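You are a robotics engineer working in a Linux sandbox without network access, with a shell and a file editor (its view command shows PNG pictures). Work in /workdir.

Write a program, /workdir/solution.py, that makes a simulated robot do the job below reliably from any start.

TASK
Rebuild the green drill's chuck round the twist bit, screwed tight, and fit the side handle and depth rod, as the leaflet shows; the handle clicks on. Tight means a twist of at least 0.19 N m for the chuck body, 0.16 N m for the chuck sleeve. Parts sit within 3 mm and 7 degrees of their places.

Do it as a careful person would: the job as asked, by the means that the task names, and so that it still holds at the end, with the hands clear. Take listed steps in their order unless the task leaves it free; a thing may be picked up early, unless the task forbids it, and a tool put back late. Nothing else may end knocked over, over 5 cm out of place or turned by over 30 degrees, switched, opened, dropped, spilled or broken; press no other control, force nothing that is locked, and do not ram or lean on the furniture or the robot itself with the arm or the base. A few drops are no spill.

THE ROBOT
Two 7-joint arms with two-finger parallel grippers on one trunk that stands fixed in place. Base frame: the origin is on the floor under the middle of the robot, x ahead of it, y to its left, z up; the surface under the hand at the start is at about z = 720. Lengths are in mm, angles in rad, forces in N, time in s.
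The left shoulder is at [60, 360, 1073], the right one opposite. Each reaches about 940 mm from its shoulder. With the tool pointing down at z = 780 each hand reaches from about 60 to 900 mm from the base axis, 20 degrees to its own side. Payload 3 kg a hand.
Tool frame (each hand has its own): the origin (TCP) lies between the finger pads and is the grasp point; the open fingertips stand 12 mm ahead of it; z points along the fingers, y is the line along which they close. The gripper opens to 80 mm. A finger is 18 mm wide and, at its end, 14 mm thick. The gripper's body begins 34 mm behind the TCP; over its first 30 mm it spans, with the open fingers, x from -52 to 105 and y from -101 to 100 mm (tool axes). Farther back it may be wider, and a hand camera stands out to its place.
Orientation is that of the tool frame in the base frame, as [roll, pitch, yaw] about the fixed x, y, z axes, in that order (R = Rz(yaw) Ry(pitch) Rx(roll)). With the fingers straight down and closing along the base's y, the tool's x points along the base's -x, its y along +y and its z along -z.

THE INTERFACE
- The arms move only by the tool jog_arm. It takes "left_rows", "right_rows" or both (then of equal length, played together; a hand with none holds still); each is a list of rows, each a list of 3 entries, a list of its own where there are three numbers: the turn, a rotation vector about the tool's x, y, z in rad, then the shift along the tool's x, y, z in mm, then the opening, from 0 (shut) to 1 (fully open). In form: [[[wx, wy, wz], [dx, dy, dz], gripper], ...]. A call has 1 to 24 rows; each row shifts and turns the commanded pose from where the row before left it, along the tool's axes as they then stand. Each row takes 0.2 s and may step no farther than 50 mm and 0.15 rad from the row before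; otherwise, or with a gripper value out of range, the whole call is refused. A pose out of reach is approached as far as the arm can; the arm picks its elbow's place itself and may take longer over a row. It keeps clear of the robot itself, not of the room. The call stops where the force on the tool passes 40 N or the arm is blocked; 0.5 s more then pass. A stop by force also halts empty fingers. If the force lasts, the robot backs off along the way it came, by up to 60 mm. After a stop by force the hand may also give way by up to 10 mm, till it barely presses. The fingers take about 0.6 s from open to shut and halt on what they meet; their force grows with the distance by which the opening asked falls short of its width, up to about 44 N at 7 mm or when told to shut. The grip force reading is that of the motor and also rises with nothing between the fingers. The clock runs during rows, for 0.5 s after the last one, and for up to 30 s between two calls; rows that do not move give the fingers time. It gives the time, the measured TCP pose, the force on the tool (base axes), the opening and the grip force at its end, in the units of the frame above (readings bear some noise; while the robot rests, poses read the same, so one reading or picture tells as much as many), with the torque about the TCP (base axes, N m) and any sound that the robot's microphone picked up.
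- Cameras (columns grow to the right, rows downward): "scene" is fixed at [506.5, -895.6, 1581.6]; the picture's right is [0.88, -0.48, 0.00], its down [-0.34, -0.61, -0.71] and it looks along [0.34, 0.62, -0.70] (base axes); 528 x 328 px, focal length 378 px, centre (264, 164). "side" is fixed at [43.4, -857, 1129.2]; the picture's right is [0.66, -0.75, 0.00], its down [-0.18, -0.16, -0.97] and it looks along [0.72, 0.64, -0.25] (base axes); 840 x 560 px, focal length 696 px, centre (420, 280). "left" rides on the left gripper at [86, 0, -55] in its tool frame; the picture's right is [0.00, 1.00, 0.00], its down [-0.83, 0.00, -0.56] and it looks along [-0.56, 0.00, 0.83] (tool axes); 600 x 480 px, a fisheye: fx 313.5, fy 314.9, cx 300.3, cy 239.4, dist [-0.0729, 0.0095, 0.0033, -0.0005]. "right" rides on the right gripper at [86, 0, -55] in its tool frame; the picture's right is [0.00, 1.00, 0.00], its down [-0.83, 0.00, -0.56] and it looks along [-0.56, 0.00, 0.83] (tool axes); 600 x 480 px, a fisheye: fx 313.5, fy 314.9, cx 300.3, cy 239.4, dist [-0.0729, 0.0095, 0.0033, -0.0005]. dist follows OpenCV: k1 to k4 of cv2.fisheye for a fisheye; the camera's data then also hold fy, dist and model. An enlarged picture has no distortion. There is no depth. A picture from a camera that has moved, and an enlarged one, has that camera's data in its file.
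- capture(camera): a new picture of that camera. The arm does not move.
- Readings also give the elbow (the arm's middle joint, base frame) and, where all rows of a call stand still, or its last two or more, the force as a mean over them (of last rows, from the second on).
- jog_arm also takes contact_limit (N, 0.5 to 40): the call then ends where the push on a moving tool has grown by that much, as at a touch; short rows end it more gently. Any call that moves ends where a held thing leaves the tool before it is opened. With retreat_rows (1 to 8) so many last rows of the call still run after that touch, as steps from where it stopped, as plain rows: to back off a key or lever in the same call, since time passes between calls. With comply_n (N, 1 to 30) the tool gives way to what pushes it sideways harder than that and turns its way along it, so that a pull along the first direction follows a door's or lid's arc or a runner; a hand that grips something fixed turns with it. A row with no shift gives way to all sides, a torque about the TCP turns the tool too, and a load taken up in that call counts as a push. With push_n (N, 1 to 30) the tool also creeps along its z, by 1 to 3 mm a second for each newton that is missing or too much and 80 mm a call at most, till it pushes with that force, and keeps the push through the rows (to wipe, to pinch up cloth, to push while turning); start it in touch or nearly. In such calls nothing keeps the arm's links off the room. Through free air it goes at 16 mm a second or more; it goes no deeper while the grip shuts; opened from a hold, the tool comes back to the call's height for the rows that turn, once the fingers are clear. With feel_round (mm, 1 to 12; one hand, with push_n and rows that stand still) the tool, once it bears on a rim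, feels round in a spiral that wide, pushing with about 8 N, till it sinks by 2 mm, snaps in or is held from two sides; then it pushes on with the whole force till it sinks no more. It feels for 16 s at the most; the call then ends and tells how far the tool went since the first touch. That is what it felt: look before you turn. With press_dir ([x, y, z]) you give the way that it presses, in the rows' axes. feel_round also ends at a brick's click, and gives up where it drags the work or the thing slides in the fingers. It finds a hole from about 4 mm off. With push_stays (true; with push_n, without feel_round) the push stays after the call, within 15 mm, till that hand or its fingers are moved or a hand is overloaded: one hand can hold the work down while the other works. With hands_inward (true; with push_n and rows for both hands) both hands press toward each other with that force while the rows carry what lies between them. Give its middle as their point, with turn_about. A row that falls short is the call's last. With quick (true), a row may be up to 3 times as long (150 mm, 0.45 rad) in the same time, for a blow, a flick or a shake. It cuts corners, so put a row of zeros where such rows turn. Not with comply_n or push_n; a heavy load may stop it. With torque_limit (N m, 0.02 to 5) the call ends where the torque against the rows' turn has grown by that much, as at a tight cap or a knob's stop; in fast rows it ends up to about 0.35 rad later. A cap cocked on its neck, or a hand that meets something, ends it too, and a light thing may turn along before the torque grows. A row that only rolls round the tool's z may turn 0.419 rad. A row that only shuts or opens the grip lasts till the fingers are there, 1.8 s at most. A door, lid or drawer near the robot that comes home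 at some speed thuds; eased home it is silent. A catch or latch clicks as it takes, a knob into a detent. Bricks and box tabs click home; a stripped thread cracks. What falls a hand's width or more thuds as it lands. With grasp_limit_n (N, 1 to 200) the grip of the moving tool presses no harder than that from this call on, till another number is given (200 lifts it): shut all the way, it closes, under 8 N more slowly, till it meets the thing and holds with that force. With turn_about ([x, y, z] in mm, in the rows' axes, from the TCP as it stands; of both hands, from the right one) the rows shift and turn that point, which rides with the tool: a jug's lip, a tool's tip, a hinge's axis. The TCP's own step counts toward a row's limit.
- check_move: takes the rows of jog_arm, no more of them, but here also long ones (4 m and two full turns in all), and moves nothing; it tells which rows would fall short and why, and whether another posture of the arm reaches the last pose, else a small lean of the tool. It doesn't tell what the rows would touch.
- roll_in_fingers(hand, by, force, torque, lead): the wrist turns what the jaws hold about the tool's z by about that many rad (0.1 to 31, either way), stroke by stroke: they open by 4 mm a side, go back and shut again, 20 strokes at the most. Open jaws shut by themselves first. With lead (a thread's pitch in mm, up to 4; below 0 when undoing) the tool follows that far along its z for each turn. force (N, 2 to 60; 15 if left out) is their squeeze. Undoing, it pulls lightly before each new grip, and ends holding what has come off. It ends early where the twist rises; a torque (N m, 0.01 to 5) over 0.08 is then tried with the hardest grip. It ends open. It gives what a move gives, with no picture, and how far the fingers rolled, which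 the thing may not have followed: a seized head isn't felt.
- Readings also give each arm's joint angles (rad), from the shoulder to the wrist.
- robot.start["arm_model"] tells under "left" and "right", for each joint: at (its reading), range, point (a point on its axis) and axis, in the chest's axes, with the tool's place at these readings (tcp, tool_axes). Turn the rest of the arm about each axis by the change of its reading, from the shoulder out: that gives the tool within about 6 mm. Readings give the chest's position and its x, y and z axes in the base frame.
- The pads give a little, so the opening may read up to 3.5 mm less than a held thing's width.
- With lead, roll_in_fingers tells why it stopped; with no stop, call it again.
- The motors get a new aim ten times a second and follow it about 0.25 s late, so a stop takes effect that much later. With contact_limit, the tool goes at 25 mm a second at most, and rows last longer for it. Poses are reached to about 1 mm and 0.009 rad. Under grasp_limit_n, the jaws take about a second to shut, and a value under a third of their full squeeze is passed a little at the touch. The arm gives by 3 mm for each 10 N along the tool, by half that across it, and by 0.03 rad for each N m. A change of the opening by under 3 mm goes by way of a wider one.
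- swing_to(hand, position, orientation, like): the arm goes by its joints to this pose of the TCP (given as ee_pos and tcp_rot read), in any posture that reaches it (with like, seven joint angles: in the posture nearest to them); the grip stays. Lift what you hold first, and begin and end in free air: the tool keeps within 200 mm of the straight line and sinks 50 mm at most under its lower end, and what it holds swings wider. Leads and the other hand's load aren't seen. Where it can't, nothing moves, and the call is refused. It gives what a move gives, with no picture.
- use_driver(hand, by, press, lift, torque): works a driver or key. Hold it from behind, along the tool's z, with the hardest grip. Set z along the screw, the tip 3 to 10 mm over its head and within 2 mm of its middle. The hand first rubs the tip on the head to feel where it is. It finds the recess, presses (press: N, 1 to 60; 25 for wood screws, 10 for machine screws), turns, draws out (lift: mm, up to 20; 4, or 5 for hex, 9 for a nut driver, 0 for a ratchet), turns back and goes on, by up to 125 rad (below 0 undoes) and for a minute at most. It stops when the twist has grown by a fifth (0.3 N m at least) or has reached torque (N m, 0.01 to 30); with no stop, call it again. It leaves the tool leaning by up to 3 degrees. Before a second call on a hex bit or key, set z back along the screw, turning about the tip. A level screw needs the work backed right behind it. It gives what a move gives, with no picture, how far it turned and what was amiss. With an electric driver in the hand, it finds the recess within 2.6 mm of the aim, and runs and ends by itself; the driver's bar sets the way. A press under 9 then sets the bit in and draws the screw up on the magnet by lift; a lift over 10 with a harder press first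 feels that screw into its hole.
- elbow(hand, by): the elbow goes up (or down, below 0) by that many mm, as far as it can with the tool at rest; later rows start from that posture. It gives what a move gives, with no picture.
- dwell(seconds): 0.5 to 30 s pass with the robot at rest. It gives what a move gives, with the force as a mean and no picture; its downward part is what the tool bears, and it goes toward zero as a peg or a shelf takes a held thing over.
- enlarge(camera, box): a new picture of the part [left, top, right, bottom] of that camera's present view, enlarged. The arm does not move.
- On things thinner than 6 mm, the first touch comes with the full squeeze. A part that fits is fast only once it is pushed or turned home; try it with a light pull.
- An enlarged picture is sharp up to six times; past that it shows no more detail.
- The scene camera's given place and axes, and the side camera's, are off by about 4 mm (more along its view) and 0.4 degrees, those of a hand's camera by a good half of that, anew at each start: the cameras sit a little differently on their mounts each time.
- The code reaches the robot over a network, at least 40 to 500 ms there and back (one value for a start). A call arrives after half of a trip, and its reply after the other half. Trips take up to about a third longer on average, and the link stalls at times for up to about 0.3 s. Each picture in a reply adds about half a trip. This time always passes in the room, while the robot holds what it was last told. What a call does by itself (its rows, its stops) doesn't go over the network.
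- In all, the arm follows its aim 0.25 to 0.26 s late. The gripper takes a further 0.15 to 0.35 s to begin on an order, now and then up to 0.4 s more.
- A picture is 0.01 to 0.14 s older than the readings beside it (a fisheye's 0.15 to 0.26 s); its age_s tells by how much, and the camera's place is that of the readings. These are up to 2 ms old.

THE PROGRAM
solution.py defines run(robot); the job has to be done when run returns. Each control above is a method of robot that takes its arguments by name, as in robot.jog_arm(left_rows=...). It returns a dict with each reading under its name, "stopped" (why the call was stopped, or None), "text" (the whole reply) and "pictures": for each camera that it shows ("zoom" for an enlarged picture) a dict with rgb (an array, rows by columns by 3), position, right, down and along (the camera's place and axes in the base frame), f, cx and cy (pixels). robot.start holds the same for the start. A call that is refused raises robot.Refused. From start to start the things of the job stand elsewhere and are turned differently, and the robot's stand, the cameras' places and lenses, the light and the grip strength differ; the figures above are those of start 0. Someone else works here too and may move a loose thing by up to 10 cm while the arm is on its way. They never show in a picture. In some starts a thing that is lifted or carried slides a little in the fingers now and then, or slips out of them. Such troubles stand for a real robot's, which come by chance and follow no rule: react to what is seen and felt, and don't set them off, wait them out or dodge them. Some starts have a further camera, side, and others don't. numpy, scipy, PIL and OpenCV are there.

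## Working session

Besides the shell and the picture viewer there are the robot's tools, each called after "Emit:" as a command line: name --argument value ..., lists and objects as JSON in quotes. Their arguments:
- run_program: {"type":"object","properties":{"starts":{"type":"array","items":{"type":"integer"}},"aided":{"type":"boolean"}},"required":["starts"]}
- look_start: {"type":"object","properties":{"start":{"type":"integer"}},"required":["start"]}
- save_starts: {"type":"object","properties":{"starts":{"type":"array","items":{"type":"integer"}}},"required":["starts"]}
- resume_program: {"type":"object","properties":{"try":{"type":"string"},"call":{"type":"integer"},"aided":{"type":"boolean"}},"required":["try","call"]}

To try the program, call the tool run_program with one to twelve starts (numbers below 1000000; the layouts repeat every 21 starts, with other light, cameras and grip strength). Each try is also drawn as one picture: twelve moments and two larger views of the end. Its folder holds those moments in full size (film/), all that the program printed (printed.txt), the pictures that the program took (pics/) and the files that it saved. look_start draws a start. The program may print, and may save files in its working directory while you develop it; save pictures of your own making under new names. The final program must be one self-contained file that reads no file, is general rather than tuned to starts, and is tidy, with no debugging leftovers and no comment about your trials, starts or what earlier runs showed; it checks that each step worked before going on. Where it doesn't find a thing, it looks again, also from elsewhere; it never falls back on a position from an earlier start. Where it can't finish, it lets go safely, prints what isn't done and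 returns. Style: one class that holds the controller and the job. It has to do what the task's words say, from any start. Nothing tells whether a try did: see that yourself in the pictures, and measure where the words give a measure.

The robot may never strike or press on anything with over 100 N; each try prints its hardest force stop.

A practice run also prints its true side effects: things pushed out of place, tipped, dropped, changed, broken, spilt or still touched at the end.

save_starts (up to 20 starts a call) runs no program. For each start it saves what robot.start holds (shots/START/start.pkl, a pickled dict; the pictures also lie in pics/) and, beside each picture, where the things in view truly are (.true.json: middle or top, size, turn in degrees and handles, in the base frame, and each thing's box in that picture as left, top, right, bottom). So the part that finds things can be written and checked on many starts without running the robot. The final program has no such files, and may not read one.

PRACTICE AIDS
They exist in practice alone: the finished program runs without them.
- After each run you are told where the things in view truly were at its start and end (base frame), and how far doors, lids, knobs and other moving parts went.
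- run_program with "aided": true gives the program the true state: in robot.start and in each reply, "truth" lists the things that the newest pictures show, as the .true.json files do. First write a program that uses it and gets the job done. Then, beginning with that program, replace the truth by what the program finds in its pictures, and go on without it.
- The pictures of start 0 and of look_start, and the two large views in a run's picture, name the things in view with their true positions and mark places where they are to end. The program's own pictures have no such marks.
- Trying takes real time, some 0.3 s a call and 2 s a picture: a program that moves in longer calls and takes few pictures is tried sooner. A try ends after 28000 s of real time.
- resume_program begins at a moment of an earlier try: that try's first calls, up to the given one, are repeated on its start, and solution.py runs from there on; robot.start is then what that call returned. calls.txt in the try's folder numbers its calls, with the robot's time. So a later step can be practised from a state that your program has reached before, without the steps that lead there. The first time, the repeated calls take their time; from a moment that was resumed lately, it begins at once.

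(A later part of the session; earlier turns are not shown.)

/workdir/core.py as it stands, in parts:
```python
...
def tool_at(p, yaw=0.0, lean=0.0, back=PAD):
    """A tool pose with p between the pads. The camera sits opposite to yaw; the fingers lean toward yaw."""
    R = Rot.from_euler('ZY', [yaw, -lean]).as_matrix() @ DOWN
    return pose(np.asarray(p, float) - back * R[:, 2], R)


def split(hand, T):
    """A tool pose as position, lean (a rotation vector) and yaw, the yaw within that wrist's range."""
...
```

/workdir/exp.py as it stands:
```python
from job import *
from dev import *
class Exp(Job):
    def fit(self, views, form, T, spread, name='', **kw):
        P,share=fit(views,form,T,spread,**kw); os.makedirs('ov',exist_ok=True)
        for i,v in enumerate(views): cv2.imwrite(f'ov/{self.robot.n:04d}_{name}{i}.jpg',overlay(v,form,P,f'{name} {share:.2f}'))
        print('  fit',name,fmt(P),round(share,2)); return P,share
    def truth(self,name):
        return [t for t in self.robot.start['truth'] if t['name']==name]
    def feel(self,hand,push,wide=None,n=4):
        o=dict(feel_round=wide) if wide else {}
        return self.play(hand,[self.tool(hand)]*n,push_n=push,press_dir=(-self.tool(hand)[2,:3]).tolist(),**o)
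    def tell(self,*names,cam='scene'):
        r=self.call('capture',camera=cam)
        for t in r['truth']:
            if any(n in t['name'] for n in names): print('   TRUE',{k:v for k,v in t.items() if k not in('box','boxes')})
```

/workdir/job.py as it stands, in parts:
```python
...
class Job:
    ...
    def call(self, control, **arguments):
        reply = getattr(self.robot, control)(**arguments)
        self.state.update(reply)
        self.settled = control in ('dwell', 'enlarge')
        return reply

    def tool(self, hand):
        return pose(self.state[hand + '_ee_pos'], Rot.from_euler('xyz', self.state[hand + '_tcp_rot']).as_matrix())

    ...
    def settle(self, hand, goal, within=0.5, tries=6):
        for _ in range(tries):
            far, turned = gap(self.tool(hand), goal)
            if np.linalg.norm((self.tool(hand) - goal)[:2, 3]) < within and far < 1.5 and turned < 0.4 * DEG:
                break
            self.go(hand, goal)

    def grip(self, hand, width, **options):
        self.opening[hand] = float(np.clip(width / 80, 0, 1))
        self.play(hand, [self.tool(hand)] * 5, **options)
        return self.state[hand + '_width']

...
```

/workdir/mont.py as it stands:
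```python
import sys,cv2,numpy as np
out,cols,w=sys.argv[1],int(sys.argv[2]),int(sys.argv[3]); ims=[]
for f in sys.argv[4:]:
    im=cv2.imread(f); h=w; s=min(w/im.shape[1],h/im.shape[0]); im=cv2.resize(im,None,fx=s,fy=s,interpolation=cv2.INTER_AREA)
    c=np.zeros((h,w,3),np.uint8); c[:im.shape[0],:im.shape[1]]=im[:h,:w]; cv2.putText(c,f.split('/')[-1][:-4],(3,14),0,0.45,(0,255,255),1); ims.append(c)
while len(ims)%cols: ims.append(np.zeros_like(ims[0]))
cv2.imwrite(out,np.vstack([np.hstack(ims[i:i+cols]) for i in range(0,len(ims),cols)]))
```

```bash
cd /workdir; cut -c1-330 runs/010_start0/printed.txt | sed -n 8,200p; python3 mont.py tmp/m.png 3 500 runs/010_start0/ov/*{handle,body}*
```

```text
#10 t=16.2 jog_arm {'right_rows': 10} p=[778.4, -129.1, 1006.0] F=[0.2, 0.1, -0.5] M=[-0.01, -0.02, 0.01] w=79.9 
  fit nose [ 780.56 -129.72  939.6 ] rv[  0.   0. -90.] 0.83
#13 t=21.5 jog_arm {'right_rows': 15} p=[643.7, -68.8, 805.0] F=[0.3, 0.7, 0.0] M=[0.02, -0.05, 0.03] w=79.9 
  fit handle [642.21 -69.03 719.51] rv[  -0.     -0.   -133.68] 0.91
#16 t=24.2 jog_arm {'right_rows': 1} p=[642.2, -68.7, 769.5] F=[0.1, -0.3, -0.7] M=[0.01, -0.01, 0.0] w=79.9 
#17 t=26.2 jog_arm {'right_rows': 3, 'contact_limit': 6} p=[642.7, -68.6, 736.2] F=[-0.2, -0.3, 0.8] M=[-0.01, 0.03, 0.0] w=79.9 
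#18 t=28.3 jog_arm {'right_rows': 5} p=[642.7, -68.6, 736.0] F=[0.1, 1.2, -0.3] M=[0.03, -0.03, 0.02] w=57.4 
#19 t=29.4 jog_arm {'right_rows': 2} p=[639.4, -69.0, 796.2] F=[0.5, -0.5, -1.4] M=[-0.03, 0.05, 0.0] w=57.4 
[-0.65  0.05 16.49] rv[179.91   0.19  -0.63]
  fit handle_in [639.94 -68.83 778.6 ] rv[   0.53    0.21 -133.49] 0.78
[ 0.35 -0.27 17.6 ] rv[179.89  -0.19   0.25]
#22 t=34.7 jog_arm {'right_rows': 14} p=[780.1, -131.4, 989.8] F=[-0.5, 0.1, -1.2] M=[-0.08, -0.03, -0.01] w=57.4 
  fit handle_in [ 779.84 -131.49  972.18] rv[ -0.26  -0.33 -90.02] 0.76
[ 0.02  0.28 17.62] rv[179.86  -0.89  -0.15]
seat [ 780.84 -129.75  935.22] rv[ 126.63 -127.89   -0.26]
#25 t=37.9 jog_arm {'right_rows': 2} p=[780.8, -128.7, 960.6] F=[0.2, -0.6, -1.5] M=[-0.03, 0.01, 0.0] w=57.4 
#26 t=38.8 jog_arm {'right_rows': 1} p=[781.9, -129.2, 962.1] F=[0.0, 0.1, 0.0] M=[-0.08, 0.02, -0.01] w=57.4 
#27 t=39.7 jog_arm {'right_rows': 1} p=[781.1, -130.4, 962.3] F=[0.0, 0.1, -1.6] M=[-0.07, -0.03, 0.0] w=57.4 
#28 t=40.6 jog_arm {'right_rows': 1} p=[780.9, -129.5, 960.0] F=[0.0, 0.7, -0.5] M=[-0.11, 0.05, 0.02] w=57.4 
#29 t=41.5 jog_arm {'right_rows': 1} p=[781.0, -129.7, 962.5] F=[1.3, -1.2, -1.3] M=[-0.05, 0.0, 0.01] w=57.4 
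#30 t=42.5 jog_arm {'right_rows': 1} p=[780.9, -129.6, 960.6] F=[0.0, -0.4, -1.4] M=[-0.03, 0.0, 0.0] w=57.4 
#31 t=44.5 jog_arm {'right_rows': 14, 'contact_limit': 6} p=[780.3, -129.2, 952.0] F=[-2.3, 1.0, -1.0] M=[-0.05, -0.03, -0.02] w=57.4 stopped in row 7 (right hand): the force on the tool changed by as much as was asked; the commanded pose now lies on the row's line, as far along as the tool got
#32 t=46.0 jog_arm {'right_rows': 4, 'push_n': 12, 'press_dir': [0.0, -0.0, 1.0]} p=[780.3, -129.0, 935.5] F=[-3.9, 1.6, -0.6] M=[-0.03, 0.0, 0.02] w=57.4 
#33 t=47.5 jog_arm {'right_rows': 4, 'push_n': 20, 'press_dir': [0.0, -0.0, 1.0]} p=[780.2, -129.0, 934.0] F=[-10.3, 0.6, 18.6] M=[-0.06, 0.25, -0.04] w=57.4 heard: snap
#34 t=49.2 dwell {'seconds': 1} p=[780.2, -129.0, 934.0] F=[-11.4, 0.8, 18.3] M=[-0.08, 0.24, 0.0] w=57.4 
#35 t=52.3 jog_arm {'right_rows': 5} p=[780.1, -129.0, 934.0] F=[0.0, 0.1, -0.5] M=[0.0, 0.01, -0.01] w=79.6 
#36 t=53.4 jog_arm {'right_rows': 2} p=[783.1, -129.9, 994.1] F=[0.3, -0.4, -0.4] M=[-0.01, 0.04, -0.01] w=79.6 
#37 t=None capture {'camera': 'scene'} p=None F=None M=None w=None taken
   TRUE {'name': 'side handle', 'centre': [780.0, -85.0, 933.0], 'size': [186.0, 58.0, 30.0], 'yaw': -91.0, 'tilt': 0, 'foot_top_z': [918.0, 948.0]}
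#38 t=58.8 jog_arm {'right_rows': 22} p=[819.3, -444.4, 797.7] F=[-0.1, 0.5, -0.5] M=[0.01, 0.0, -0.02] w=79.6 
  fit body [ 819.97 -441.7   719.58] rv[ 0.   0.  46.1] 0.89
#41 t=62.3 jog_arm {'right_rows': 1} p=[819.9, -441.5, 775.9] F=[0.6, 0.6, 1.0] M=[-0.01, -0.01, 0.0] w=79.6 
#42 t=64.2 jog_arm {'right_rows': 3, 'contact_limit': 6} p=[820.2, -441.4, 747.7] F=[0.0, -0.3, -1.3] M=[-0.02, 0.01, 0.01] w=79.6 
#43 t=67.4 jog_arm {'right_rows': 5} p=[820.7, -440.8, 746.7] F=[0.4, -0.6, 0.1] M=[0.03, 0.02, 0.03] w=30.3 
#44 t=68.5 jog_arm {'right_rows': 2} p=[818.5, -441.5, 806.6] F=[0.2, 0.6, -1.9] M=[0.05, 0.0, -0.04] w=30.3 
[ 1.16  0.1  27.12] rv[ -69.97 -165.75    0.1 ]
  fit body_in [ 819.73 -441.99  778.4 ] rv[-0.26 -0.35 46.01] 0.98
[-0.39  1.05 28.21] rv[ -69.87 -165.42   -0.31]
#47 t=74.2 jog_arm {'right_rows': 17} p=[783.0, -129.1, 1000.9] F=[-0.6, 0.5, -1.0] M=[-0.06, -0.04, 0.0] w=30.3 
#48 t=75.5 jog_arm {'right_rows': 3} p=[778.8, -129.1, 988.6] F=[0.2, -0.1, -2.0] M=[0.0, 0.04, 0.04] w=30.2 
#49 t=76.4 jog_arm {'right_rows': 1} p=[780.0, -129.7, 988.4] F=[0.7, 0.6, -1.1] M=[0.03, 0.0, -0.04] w=30.3 
#50 t=77.3 jog_arm {'right_rows': 1} p=[779.0, -129.5, 988.7] F=[0.4, -0.4, -1.8] M=[-0.04, 0.0, -0.02] w=30.2 
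#51 t=78.2 jog_arm {'right_rows': 1} p=[779.0, -129.5, 988.4] F=[0.5, 0.9, -1.7] M=[-0.02, -0.02, -0.02] w=30.2 
#52 t=79.1 jog_arm {'right_rows': 1} p=[779.1, -129.3, 987.4] F=[-0.9, -0.6, -1.6] M=[0.0, -0.01, 0.03] w=30.2 
touch would be [ 779.53 -129.28  984.71] rv[   0.32 -179.53   -0.02]
#53 t=81.5 jog_arm {'right_rows': 16, 'contact_limit': 4} p=[779.6, -128.8, 984.0] F=[-0.5, 0.4, -2.3] M=[0.02, -0.01, 0.03] w=30.2 stopped in row 9 (right hand): the force on the tool changed by as much as was asked; the commanded pose now lies on the row's line, as far along as the tool got
#54 t=None capture {'camera': 'right'} p=None F=None M=None w=None taken
   TRUE {'name': 'chuck body', 'centre': [779.0, -129.0, 974.0], 'size': [39.0, 39.0, 33.0], 'yaw': 166.0, 'tilt': 1, 'foot_top_z': [957.0, 990.0]}
#55 t=83.3 jog_arm {'right_rows': 4, 'push_n': 6, 'press_dir': [-0.01, 0.0, 1.0]} p=[779.4, -128.6, 983.9] F=[-1.8, -0.4, 4.3] M=[-0.02, -0.04, 0.0] w=30.2 
#56 t=None capture {'camera': 'right'} p=None F=None M=None w=None taken
   TRUE {'name': 'chuck body', 'centre': [779.0, -128.0, 974.0], 'size': [39.0, 39.0, 33.0], 'yaw': 166.0, 'tilt': 1, 'foot_top_z': [957.0, 990.0]}
#57 t=102.3 roll_in_fingers {'hand': 'right', 'by': 3.14, 'force': 15, 'torque': 0.22, 'lead': 1.5} p=[780.7, -130.4, 983.8] F=[0.1, 0.6, 0.4] M=[0.03, -0.04, 0.01] w=47.3 fingers rolled: 3.142 | strokes: 3
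#58 t=None capture {'camera': 'right'} p=None F=None M=None w=None taken
   TRUE {'name': 'chuck body', 'centre': [780.0, -130.0, 966.0], 'size': [39.0, 39.0, 33.0], 'yaw': 18.0, 'tilt': 0, 'foot_top_z': [949.0, 982.0]}
#59 t=122.9 roll_in_fingers {'hand': 'right', 'by': 3.14, 'force': 15, 'torque': 0.22, 'lead': 1.5} p=[779.8, -129.8, 983.1] F=[-0.8, -1.5, -0.5] M=[0.01, 0.0, -0.01] w=47.4 fingers rolled: 3.142 | strokes: 3
#60 t=None capture {'camera': 'right'} p=None F=None M=None w=None taken
   TRUE {'name': 'chuck body', 'centre': [780.0, -130.0, 965.0], 'size': [39.0, 39.0, 33.0], 'yaw': -159.0, 'tilt': 0, 'foot_top_z': [949.0, 982.0]}
#61 t=143.4 roll_in_fingers {'hand': 'right', 'by': 3.14, 'force': 15, 'torque': 0.22, 'lead': 1.5} p=[780.5, -129.6, 982.3] F=[0.1, 0.4, 0.4] M=[-0.01, -0.02, 0.01] w=47.5 fingers rolled: 3.142 | strokes: 3
#62 t=None capture {'camera': 'right'} p=None F=None M=None w=None taken
   TRUE {'name': 'chuck body', 'centre': [780.0, -130.0, 964.0], 'size': [39.0, 39.0, 33.0], 'yaw': 22.0, 'tilt': 0, 'foot_top_z': [948.0, 981.0]}
#63 t=163.8 roll_in_fingers {'hand': 'right', 'by': 3.14, 'force': 15, 'torque': 0.22, 'lead': 1.5} p=[779.9, -129.9, 981.7] F=[-0.2, -0.5, 0.1] M=[0.01, 0.02, 0.01] w=47.5 fingers rolled: 3.142 | strokes: 3
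#64 t=None capture {'camera': 'right'} p=None F=None M=None w=None taken
   TRUE {'name': 'chuck body', 'centre': [780.0, -130.0, 964.0], 'size': [39.0, 39.0, 33.0], 'yaw': -157.0, 'tilt': 0, 'foot_top_z': [947.0, 980.0]}
#65 t=184.0 roll_in_fingers {'hand': 'right', 'by': 3.14, 'force': 15, 'torque': 0.22, 'lead': 1.5} p=[780.1, -129.9, 981.2] F=[0.0, -0.5, -0.2] M=[-0.02, 0.0, -0.01] w=47.5 fingers rolled: 3.142 | strokes: 3
#66 t=None capture {'camera': 'right'} p=None F=None M=None w=None taken
   TRUE {'name': 'chuck body', 'centre': [780.0, -130.0, 963.0], 'size': [39.0, 39.0, 33.0], 'yaw': 23.0, 'tilt': 0, 'foot_top_z': [947.0, 980.0]}
#67 t=204.5 roll_in_fingers {'hand': 'right', 'by': 3.14, 'force': 15, 'torque': 0.22, 'lead': 1.5} p=[780.3, -129.8, 980.4] F=[0.2, -0.8, 0.4] M=[-0.03, 0.0, 0.01] w=47.5 fingers rolled: 3.142 | strokes: 3
#68 t=None capture {'camera': 'right'} p=None F=None M=None w=None taken
   TRUE {'name': 'chuck body', 'centre': [780.0, -130.0, 963.0], 'size': [39.0, 39.0, 33.0], 'yaw': -157.0, 'tilt': 0, 'foot_top_z': [946.0, 979.0]}
#69 t=225.1 roll_in_fingers {'hand': 'right', 'by': 3.14, 'force': 15, 'torque': 0.22, 'lead': 1.5} p=[780.7, -129.7, 979.4] F=[0.9, -0.4, 0.4] M=[0.01, -0.03, -0.01] w=47.5 fingers rolled: 3.142 | strokes: 3
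#70 t=None capture {'camera': 'right'} p=None F=None M=None w=None taken
   TRUE {'name': 'chuck body', 'centre': [780.0, -130.0, 962.0], 'size': [39.0, 39.0, 33.0], 'yaw': 22.0, 'tilt': 0, 'foot_top_z': [945.0, 978.0]}
#71 t=245.4 roll_in_fingers {'hand': 'right', 'by': 3.14, 'force': 15, 'torque': 0.22, 'lead': 1.5} p=[779.7, -129.8, 978.4] F=[0.2, 0.5, -0.9] M=[0.0, 0.02, -0.02] w=47.5 fingers rolled: 3.142 | strokes: 3
#72 t=None capture {'camera': 'right'} p=None F=None M=None w=None taken
   TRUE {'name': 'chuck body', 'centre': [780.0, -130.0, 961.0], 'size': [39.0, 39.0, 33.0], 'yaw': -157.0, 'tilt': 0, 'foot_top_z': [945.0, 978.0]}
#73 t=265.5 roll_in_fingers {'hand': 'right', 'by': 3.14, 'force': 15, 'torque': 0.22, 'lead': 1.5} p=[780.0, -129.8, 978.3] F=[0.1, -0.1, -0.1] M=[-0.02, 0.01, 0.03] w=47.6 fingers rolled: 3.142 | strokes: 3
#74 t=None capture {'camera': 'right'} p=None F=None M=None w=None taken
   TRUE {'name': 'chuck body', 'centre': [780.0, -130.0, 961.0], 'size': [39.0, 39.0, 33.0], 'yaw': 35.0, 'tilt': 0, 'foot_top_z': [944.0, 977.0]}
#75 t=287.7 roll_in_fingers {'hand': 'right', 'by': 3.14, 'force': 15, 'torque': 0.22, 'lead': 1.5} p=[779.5, -129.8, 978.5] F=[0.7, -0.9, 0.2] M=[0.0, 0.0, 0.02] w=47.5 fingers rolled: 3.142 | strokes: 3
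#76 t=None capture {'camera': 'right'} p=None F=None M=None w=None taken
   TRUE {'name': 'chuck body', 'centre': [780.0, -130.0, 961.0], 'size': [39.0, 39.0, 33.0], 'yaw': 29.0, 'tilt': 0, 'foot_top_z': [944.0, 977.0]}
#77 t=310.9 roll_in_fingers {'hand': 'right', 'by': 3.14, 'force': 15, 'torque': 0.22, 'lead': 1.5} p=[780.4, -130.1, 979.2] F=[0.7, 0.5, -1.1] M=[0.0, 0.0, 0.03] w=47.5 fingers rolled: 3.142 | strokes: 3
#78 t=None capture {'camera': 'right'} p=None F=None M=None w=None taken
   TRUE {'name': 'chuck body', 'centre': [780.0, -130.0, 961.0], 'size': [39.0, 39.0, 33.0], 'yaw': 27.0, 'tilt': 0, 'foot_top_z': [944.0, 977.0]}
#79 t=335.0 roll_in_fingers {'hand': 'right', 'by': 3.14, 'force': 15, 'torque': 0.22, 'lead': 1.5} p=[779.8, -130.6, 979.3] F=[-1.2, 1.4, 0.3] M=[0.01, 0.04, 0.02] w=47.5 fingers rolled: 3.142 | strokes: 3
#80 t=None capture {'camera': 'right'} p=None F=None M=None w=None taken
   TRUE {'name': 'chuck body', 'centre': [780.0, -130.0, 961.0], 'size': [39.0, 39.0, 33.0], 'yaw': 26.0, 'tilt': 0, 'foot_top_z': [944.0, 977.0]}
```

View /workdir/tmp/m.png

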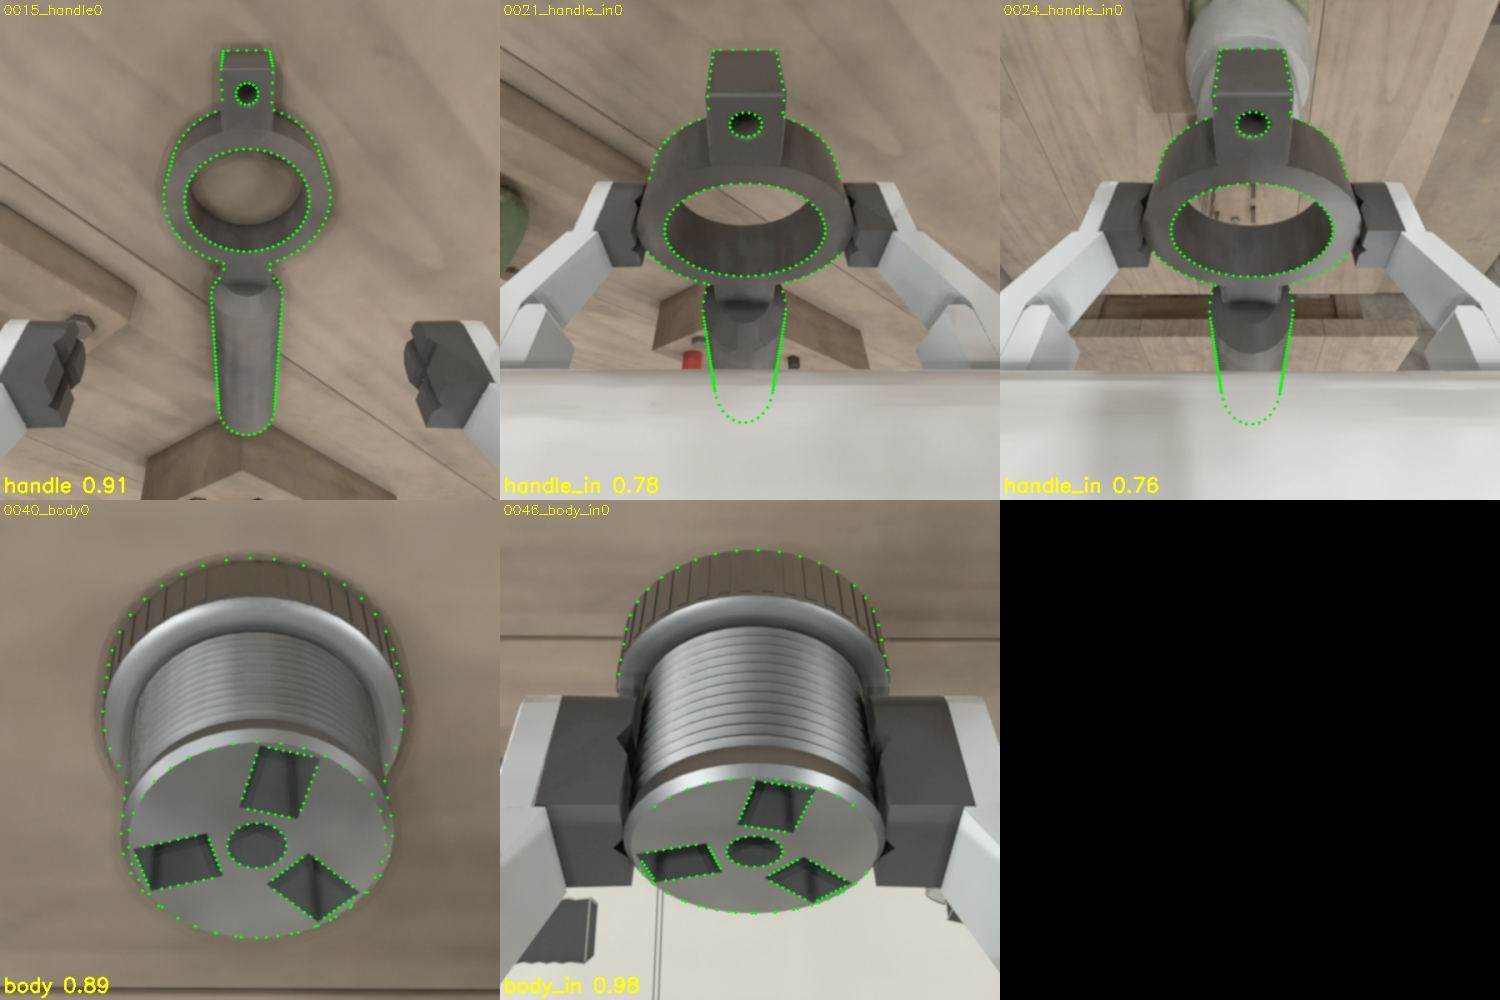

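```bash
cd /workdir; tail -12 runs/010_start0/calls.txt | cut -c1-200; cat > solution.py <<'E'
import sys; sys.path.insert(0,'/workdir')
from steps import *
def run(robot):
    j=Exp(Rec(robot)); h='right'
    print(j.tool(h), robot.start.keys())
    j.tell('body',cam='right')
    j.go(h,tool_at((780.3,-129.8,967.5),150*DEG)); j.settle(h,tool_at((780.3,-129.8,967.5),150*DEG))
    j.grip(h,0)
    for i in range(16):
        a=0.3 if i<7 else 0.1
        r=j.call('jog_arm',right_rows=[[[0,0,a],[0,0,0],0]]+[[[0,0,0],[0,0,0],0]]*3)
        print(np.degrees(split(h,j.tool(h))[6]))
        j.tell('body',cam='right')
E
```

```text
69 225.1 s roll_in_fingers
70 225.3 s capture
71 245.4 s roll_in_fingers
72 245.5 s capture
73 265.5 s roll_in_fingers
74 265.6 s capture
75 287.7 s roll_in_fingers
76 287.9 s capture
77 310.9 s roll_in_fingers
78 311.1 s capture
79 335.0 s roll_in_fingers
80 335.1 s capture
```

Emit:
resume_program --try "010_start0" --call 72 --aided true

```text
start 0: the program ran to its end; ended at 283 s after 37 calls; force stops 0; side effects: dr body is still touched; picture: runs/011_start0/film.png
truly, at the start (base frame, mm): chuck jaw middle [775.0, 181.0, 761.0], turned -90.0 degrees; chuck jaw middle [775.0, 131.0, 761.0], turned -90.0 degrees; chuck jaw middle [775.0, 81.0, 761.0], turned -90.0 degrees; lacing twist bit middle [825.0, 130.0, 772.0], turned -90.0 degrees; depth rod middle [825.0, 70.0, 787.0], turned -90.0 degrees; side handle middle [673.0, -37.0, 735.0], turned -134.0 degrees; chuck body middle [820.0, -442.0, 736.0], turned 166.0 degrees; chuck sleeve middle [703.0, -510.0, 738.0], turned -21.0 degrees
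truly, at the end (base frame, mm): chuck jaw middle [775.0, 181.0, 761.0], turned -90.0 degrees; chuck jaw middle [775.0, 131.0, 761.0], turned -90.0 degrees; chuck jaw middle [775.0, 81.0, 761.0], turned -90.0 degrees; lacing twist bit middle [825.0, 130.0, 772.0], turned -90.0 degrees; depth rod middle [825.0, 70.0, 787.0], turned -90.0 degrees; side handle middle [780.0, -85.0, 933.0], turned -90.0 degrees; chuck body middle [780.0, -130.0, 961.0], turned 101.0 degrees; chuck sleeve middle [703.0, -510.0, 738.0], turned -21.0 degrees; spare burr middle [825.0, 190.0, 756.0], turned -90.0 degrees; drill leaflet middle [1024.0, -465.0, 853.0], turned -89.0 degrees
t': 0, 'foot_top_z': [944.0, 977.0]}
#24 t=271.6 jog_arm {'right_rows': 4} p=[780.3, -129.7, 971.1] F=[0.5, 2.9, 0.0] M=[-0.07, -0.03, 0.59] w=30.5 
13.26930495616865
#25 t=None capture {'camera': 'right'} p=None F=None M=None w=None taken
   TRUE {'name': 'chuck body', 'centre': [780.0, -130.0, 961.0], 'size': [39.0, 39.0, 33.0], 'yaw': 101.0, 'tilt': 0, 'foot_top_z': [944.0, 977.0]}
#26 t=273.3 jog_arm {'right_rows': 4} p=[781.2, -129.5, 971.0] F=[-0.7, 3.8, -0.2] M=[-0.03, 0.05, 0.35] w=30.5 
7.310338042630123
#27 t=None capture {'camera': 'right'} p=None F=None M=None w=None taken
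   TRUE {'name': 'chuck body', 'centre': [780.0, -130.0, 961.0], 'size': [39.0, 39.0, 33.0], 'yaw': 101.0, 'tilt': 0, 'foot_top_z': [944.0, 977.0]}
#28 t=275.2 jog_arm {'right_rows': 4} p=[781.7, -129.6, 971.0] F=[2.3, 2.4, 0.6] M=[-0.06, 0.01, 0.41] w=30.4 
1.810125714313995
#29 t=None capture {'camera': 'right'} p=None F=None M=None w=None taken
   TRUE {'name': 'chuck body', 'centre': [780.0, -130.0, 961.0], 'size': [39.0, 39.0, 33.0], 'yaw': 101.0, 'tilt': 0, 'foot_top_z': [944.0, 977.0]}
#30 t=277.0 jog_arm {'right_rows': 4} p=[780.2, -129.7, 971.0] F=[-3.4, 2.6, 0.4] M=[-0.05, -0.01, 0.49] w=30.4 
-3.8154779972718464
#31 t=None capture {'camera': 'right'} p=None F=None M=None w=None taken
   TRUE {'name': 'chuck body', 'centre': [780.0, -130.0, 961.0], 'size': [39.0, 39.0, 33.0], 'yaw': 101.0, 'tilt': 0, 'foot_top_z': [944.0, 977.0]}
#32 t=278.8 jog_arm {'right_rows': 4} p=[780.9, -129.6, 971.3] F=[-2.1, 1.9, -0.3] M=[0.08, -0.02, 0.35] w=30.4 
-9.888921878037223
#33 t=None capture {'camera': 'right'} p=None F=None M=None w=None taken
   TRUE {'name': 'chuck body', 'centre': [780.0, -130.0, 961.0], 'size': [39.0, 39.0, 33.0], 'yaw': 101.0, 'tilt': 0, 'foot_top_z': [944.0, 977.0]}
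#34 t=280.6 jog_arm {'right_rows': 4} p=[780.4, -129.6, 971.4] F=[-3.3, 0.2, 0.5] M=[-0.03, 0.0, 0.49] w=30.5 
-15.274599943326612
#35 t=None capture {'camera': 'right'} p=None F=None M=None w=None taken
   TRUE {'name': 'chuck body', 'centre': [780.0, -130.0, 961.0], 'size': [39.0, 39.0, 33.0], 'yaw': 101.0, 'tilt': 0, 'foot_top_z': [944.0, 977.0]}
#36 t=282.4 jog_arm {'right_rows': 4} p=[781.0, -129.9, 971.4] F=[-1.3, 0.5, 0.6] M=[0.02, 0.0, 0.31] w=30.5 
-21.233371630010694
#37 t=None capture {'camera': 'right'} p=None F=None M=None w=None taken
   TRUE {'name': 'chuck body', 'centre': [780.0, -130.0, 961.0], 'size': [39.0, 39.0, 33.0], 'yaw': 101.0, 'tilt': 0, 'foot_top_z': [944.0, 977.0]}
```

```bash
cd /workdir; cut -c1-230 $(ls -d runs/* | tail -1)/printed.txt | grep -v capture
```

```text
[[  -1.      0.02   -0.02  780.2 ]
 [   0.02    1.      0.02 -129.9 ]
 [   0.02    0.02   -1.    978.6 ]
 [   0.      0.      0.      1.  ]] dict_keys(['stopped', 'text', 'time', 'left_ee_pos', 'left_tcp_rot', 'left_ft_force', 'left_moment', 'left_width', 'left_finger_force', 'left_joint angles', 'left_elbow', 'right_ee_pos', 'right_
   TRUE {'name': 'chuck body', 'centre': [780.0, -130.0, 961.0], 'size': [39.0, 39.0, 33.0], 'yaw': -172.0, 'tilt': 0, 'foot_top_z': [944.0, 977.0]}
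#2 t=249.3 jog_arm {'right_rows': 21} p=[779.8, -130.9, 972.8] F=[-0.6, -0.5, 0.3] M=[0.0, -0.03, 0.01] w=79.9 
#3 t=250.2 jog_arm {'right_rows': 1} p=[780.4, -128.7, 970.9] F=[0.2, 0.3, 0.0] M=[0.02, -0.01, 0.01] w=79.9 
#4 t=251.1 jog_arm {'right_rows': 1} p=[780.1, -130.0, 970.6] F=[0.5, -0.4, -0.8] M=[-0.03, 0.01, -0.03] w=79.9 
#5 t=253.8 jog_arm {'right_rows': 5} p=[780.1, -129.7, 971.1] F=[0.9, 0.6, -0.1] M=[0.04, 0.01, -0.01] w=30.5 
#6 t=255.4 jog_arm {'right_rows': 4} p=[780.1, -129.8, 971.1] F=[-0.1, -0.7, 0.1] M=[-0.03, -0.02, -0.02] w=30.5 
132.90290319680807
   TRUE {'name': 'chuck body', 'centre': [780.0, -130.0, 961.0], 'size': [39.0, 39.0, 33.0], 'yaw': 171.0, 'tilt': 0, 'foot_top_z': [944.0, 977.0]}
#8 t=257.1 jog_arm {'right_rows': 4} p=[780.0, -129.8, 971.0] F=[-0.6, 1.1, -0.7] M=[0.02, 0.0, -0.04] w=30.5 
115.48498622483103
   TRUE {'name': 'chuck body', 'centre': [780.0, -130.0, 961.0], 'size': [39.0, 39.0, 33.0], 'yaw': 153.0, 'tilt': 0, 'foot_top_z': [944.0, 977.0]}
#10 t=258.9 jog_arm {'right_rows': 4} p=[780.0, -129.8, 970.9] F=[0.2, -0.6, 0.8] M=[0.0, -0.05, -0.05] w=30.5 
98.41077601680904
   TRUE {'name': 'chuck body', 'centre': [780.0, -130.0, 961.0], 'size': [39.0, 39.0, 33.0], 'yaw': 136.0, 'tilt': 0, 'foot_top_z': [944.0, 977.0]}
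#12 t=260.7 jog_arm {'right_rows': 4} p=[779.9, -129.8, 970.9] F=[-0.3, 0.8, -0.1] M=[0.01, 0.01, 0.07] w=30.5 
81.56587413576278
   TRUE {'name': 'chuck body', 'centre': [780.0, -130.0, 961.0], 'size': [39.0, 39.0, 33.0], 'yaw': 119.0, 'tilt': 0, 'foot_top_z': [944.0, 977.0]}
#14 t=262.5 jog_arm {'right_rows': 4} p=[779.9, -129.8, 970.8] F=[-3.4, -1.4, 1.1] M=[0.0, -0.02, 0.28] w=30.5 
64.4917201712422
   TRUE {'name': 'chuck body', 'centre': [780.0, -130.0, 961.0], 'size': [39.0, 39.0, 33.0], 'yaw': 102.0, 'tilt': 0, 'foot_top_z': [944.0, 977.0]}
#16 t=264.3 jog_arm {'right_rows': 4} p=[780.1, -129.7, 971.0] F=[-3.3, 0.1, 0.6] M=[0.0, -0.01, 0.51] w=30.5 
47.818727915697714
   TRUE {'name': 'chuck body', 'centre': [780.0, -130.0, 961.0], 'size': [39.0, 39.0, 33.0], 'yaw': 101.0, 'tilt': 0, 'foot_top_z': [944.0, 977.0]}
#18 t=266.1 jog_arm {'right_rows': 4} p=[779.9, -129.8, 971.0] F=[-0.7, 2.9, 0.5] M=[0.01, -0.02, 0.54] w=30.4 
30.687198588907485
   TRUE {'name': 'chuck body', 'centre': [780.0, -130.0, 961.0], 'size': [39.0, 39.0, 33.0], 'yaw': 101.0, 'tilt': 0, 'foot_top_z': [944.0, 977.0]}
#20 t=267.8 jog_arm {'right_rows': 4} p=[780.0, -129.7, 971.0] F=[-3.1, 0.6, 0.7] M=[-0.01, -0.05, 0.35] w=30.4 
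24.61384596052074
   TRUE {'name': 'chuck body', 'centre': [780.0, -130.0, 961.0], 'size': [39.0, 39.0, 33.0], 'yaw': 101.0, 'tilt': 0, 'foot_top_z': [944.0, 977.0]}
#22 t=269.7 jog_arm {'right_rows': 4} p=[780.2, -129.7, 971.0] F=[-4.0, 0.2, -0.6] M=[0.04, -0.02, 0.37] w=30.4 
18.884234052650807
   TRUE {'name': 'chuck body', 'centre': [780.0, -130.0, 961.0], 'size': [39.0, 39.0, 33.0], 'yaw': 101.0, 'tilt': 0, 'foot_top_z': [944.0, 977.0]}
#24 t=271.6 jog_arm {'right_rows': 4} p=[780.3, -129.7, 971.1] F=[0.5, 2.9, 0.0] M=[-0.07, -0.03, 0.59] w=30.5 
13.26930495616865
   TRUE {'name': 'chuck body', 'centre': [780.0, -130.0, 961.0], 'size': [39.0, 39.0, 33.0], 'yaw': 101.0, 'tilt': 0, 'foot_top_z': [944.0, 977.0]}
#26 t=273.3 jog_arm {'right_rows': 4} p=[781.2, -129.5, 971.0] F=[-0.7, 3.8, -0.2] M=[-0.03, 0.05, 0.35] w=30.5 
7.310338042630123
   TRUE {'name': 'chuck body', 'centre': [780.0, -130.0, 961.0], 'size': [39.0, 39.0, 33.0], 'yaw': 101.0, 'tilt': 0, 'foot_top_z': [944.0, 977.0]}
#28 t=275.2 jog_arm {'right_rows': 4} p=[781.7, -129.6, 971.0] F=[2.3, 2.4, 0.6] M=[-0.06, 0.01, 0.41] w=30.4 
1.810125714313995
   TRUE {'name': 'chuck body', 'centre': [780.0, -130.0, 961.0], 'size': [39.0, 39.0, 33.0], 'yaw': 101.0, 'tilt': 0, 'foot_top_z': [944.0, 977.0]}
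#30 t=277.0 jog_arm {'right_rows': 4} p=[780.2, -129.7, 971.0] F=[-3.4, 2.6, 0.4] M=[-0.05, -0.01, 0.49] w=30.4 
-3.8154779972718464
   TRUE {'name': 'chuck body', 'centre': [780.0, -130.0, 961.0], 'size': [39.0, 39.0, 33.0], 'yaw': 101.0, 'tilt': 0, 'foot_top_z': [944.0, 977.0]}
#32 t=278.8 jog_arm {'right_rows': 4} p=[780.9, -129.6, 971.3] F=[-2.1, 1.9, -0.3] M=[0.08, -0.02, 0.35] w=30.4 
-9.888921878037223
   TRUE {'name': 'chuck body', 'centre': [780.0, -130.0, 961.0], 'size': [39.0, 39.0, 33.0], 'yaw': 101.0, 'tilt': 0, 'foot_top_z': [944.0, 977.0]}
#34 t=280.6 jog_arm {'right_rows': 4} p=[780.4, -129.6, 971.4] F=[-3.3, 0.2, 0.5] M=[-0.03, 0.0, 0.49] w=30.5 
-15.274599943326612
   TRUE {'name': 'chuck body', 'centre': [780.0, -130.0, 961.0], 'size': [39.0, 39.0, 33.0], 'yaw': 101.0, 'tilt': 0, 'foot_top_z': [944.0, 977.0]}
#36 t=282.4 jog_arm {'right_rows': 4} p=[781.0, -129.9, 971.4] F=[-1.3, 0.5, 0.6] M=[0.02, 0.0, 0.31] w=30.5 
-21.233371630010694
   TRUE {'name': 'chuck body', 'centre': [780.0, -130.0, 961.0], 'size': [39.0, 39.0, 33.0], 'yaw': 101.0, 'tilt': 0, 'foot_top_z': [944.0, 977.0]}
```

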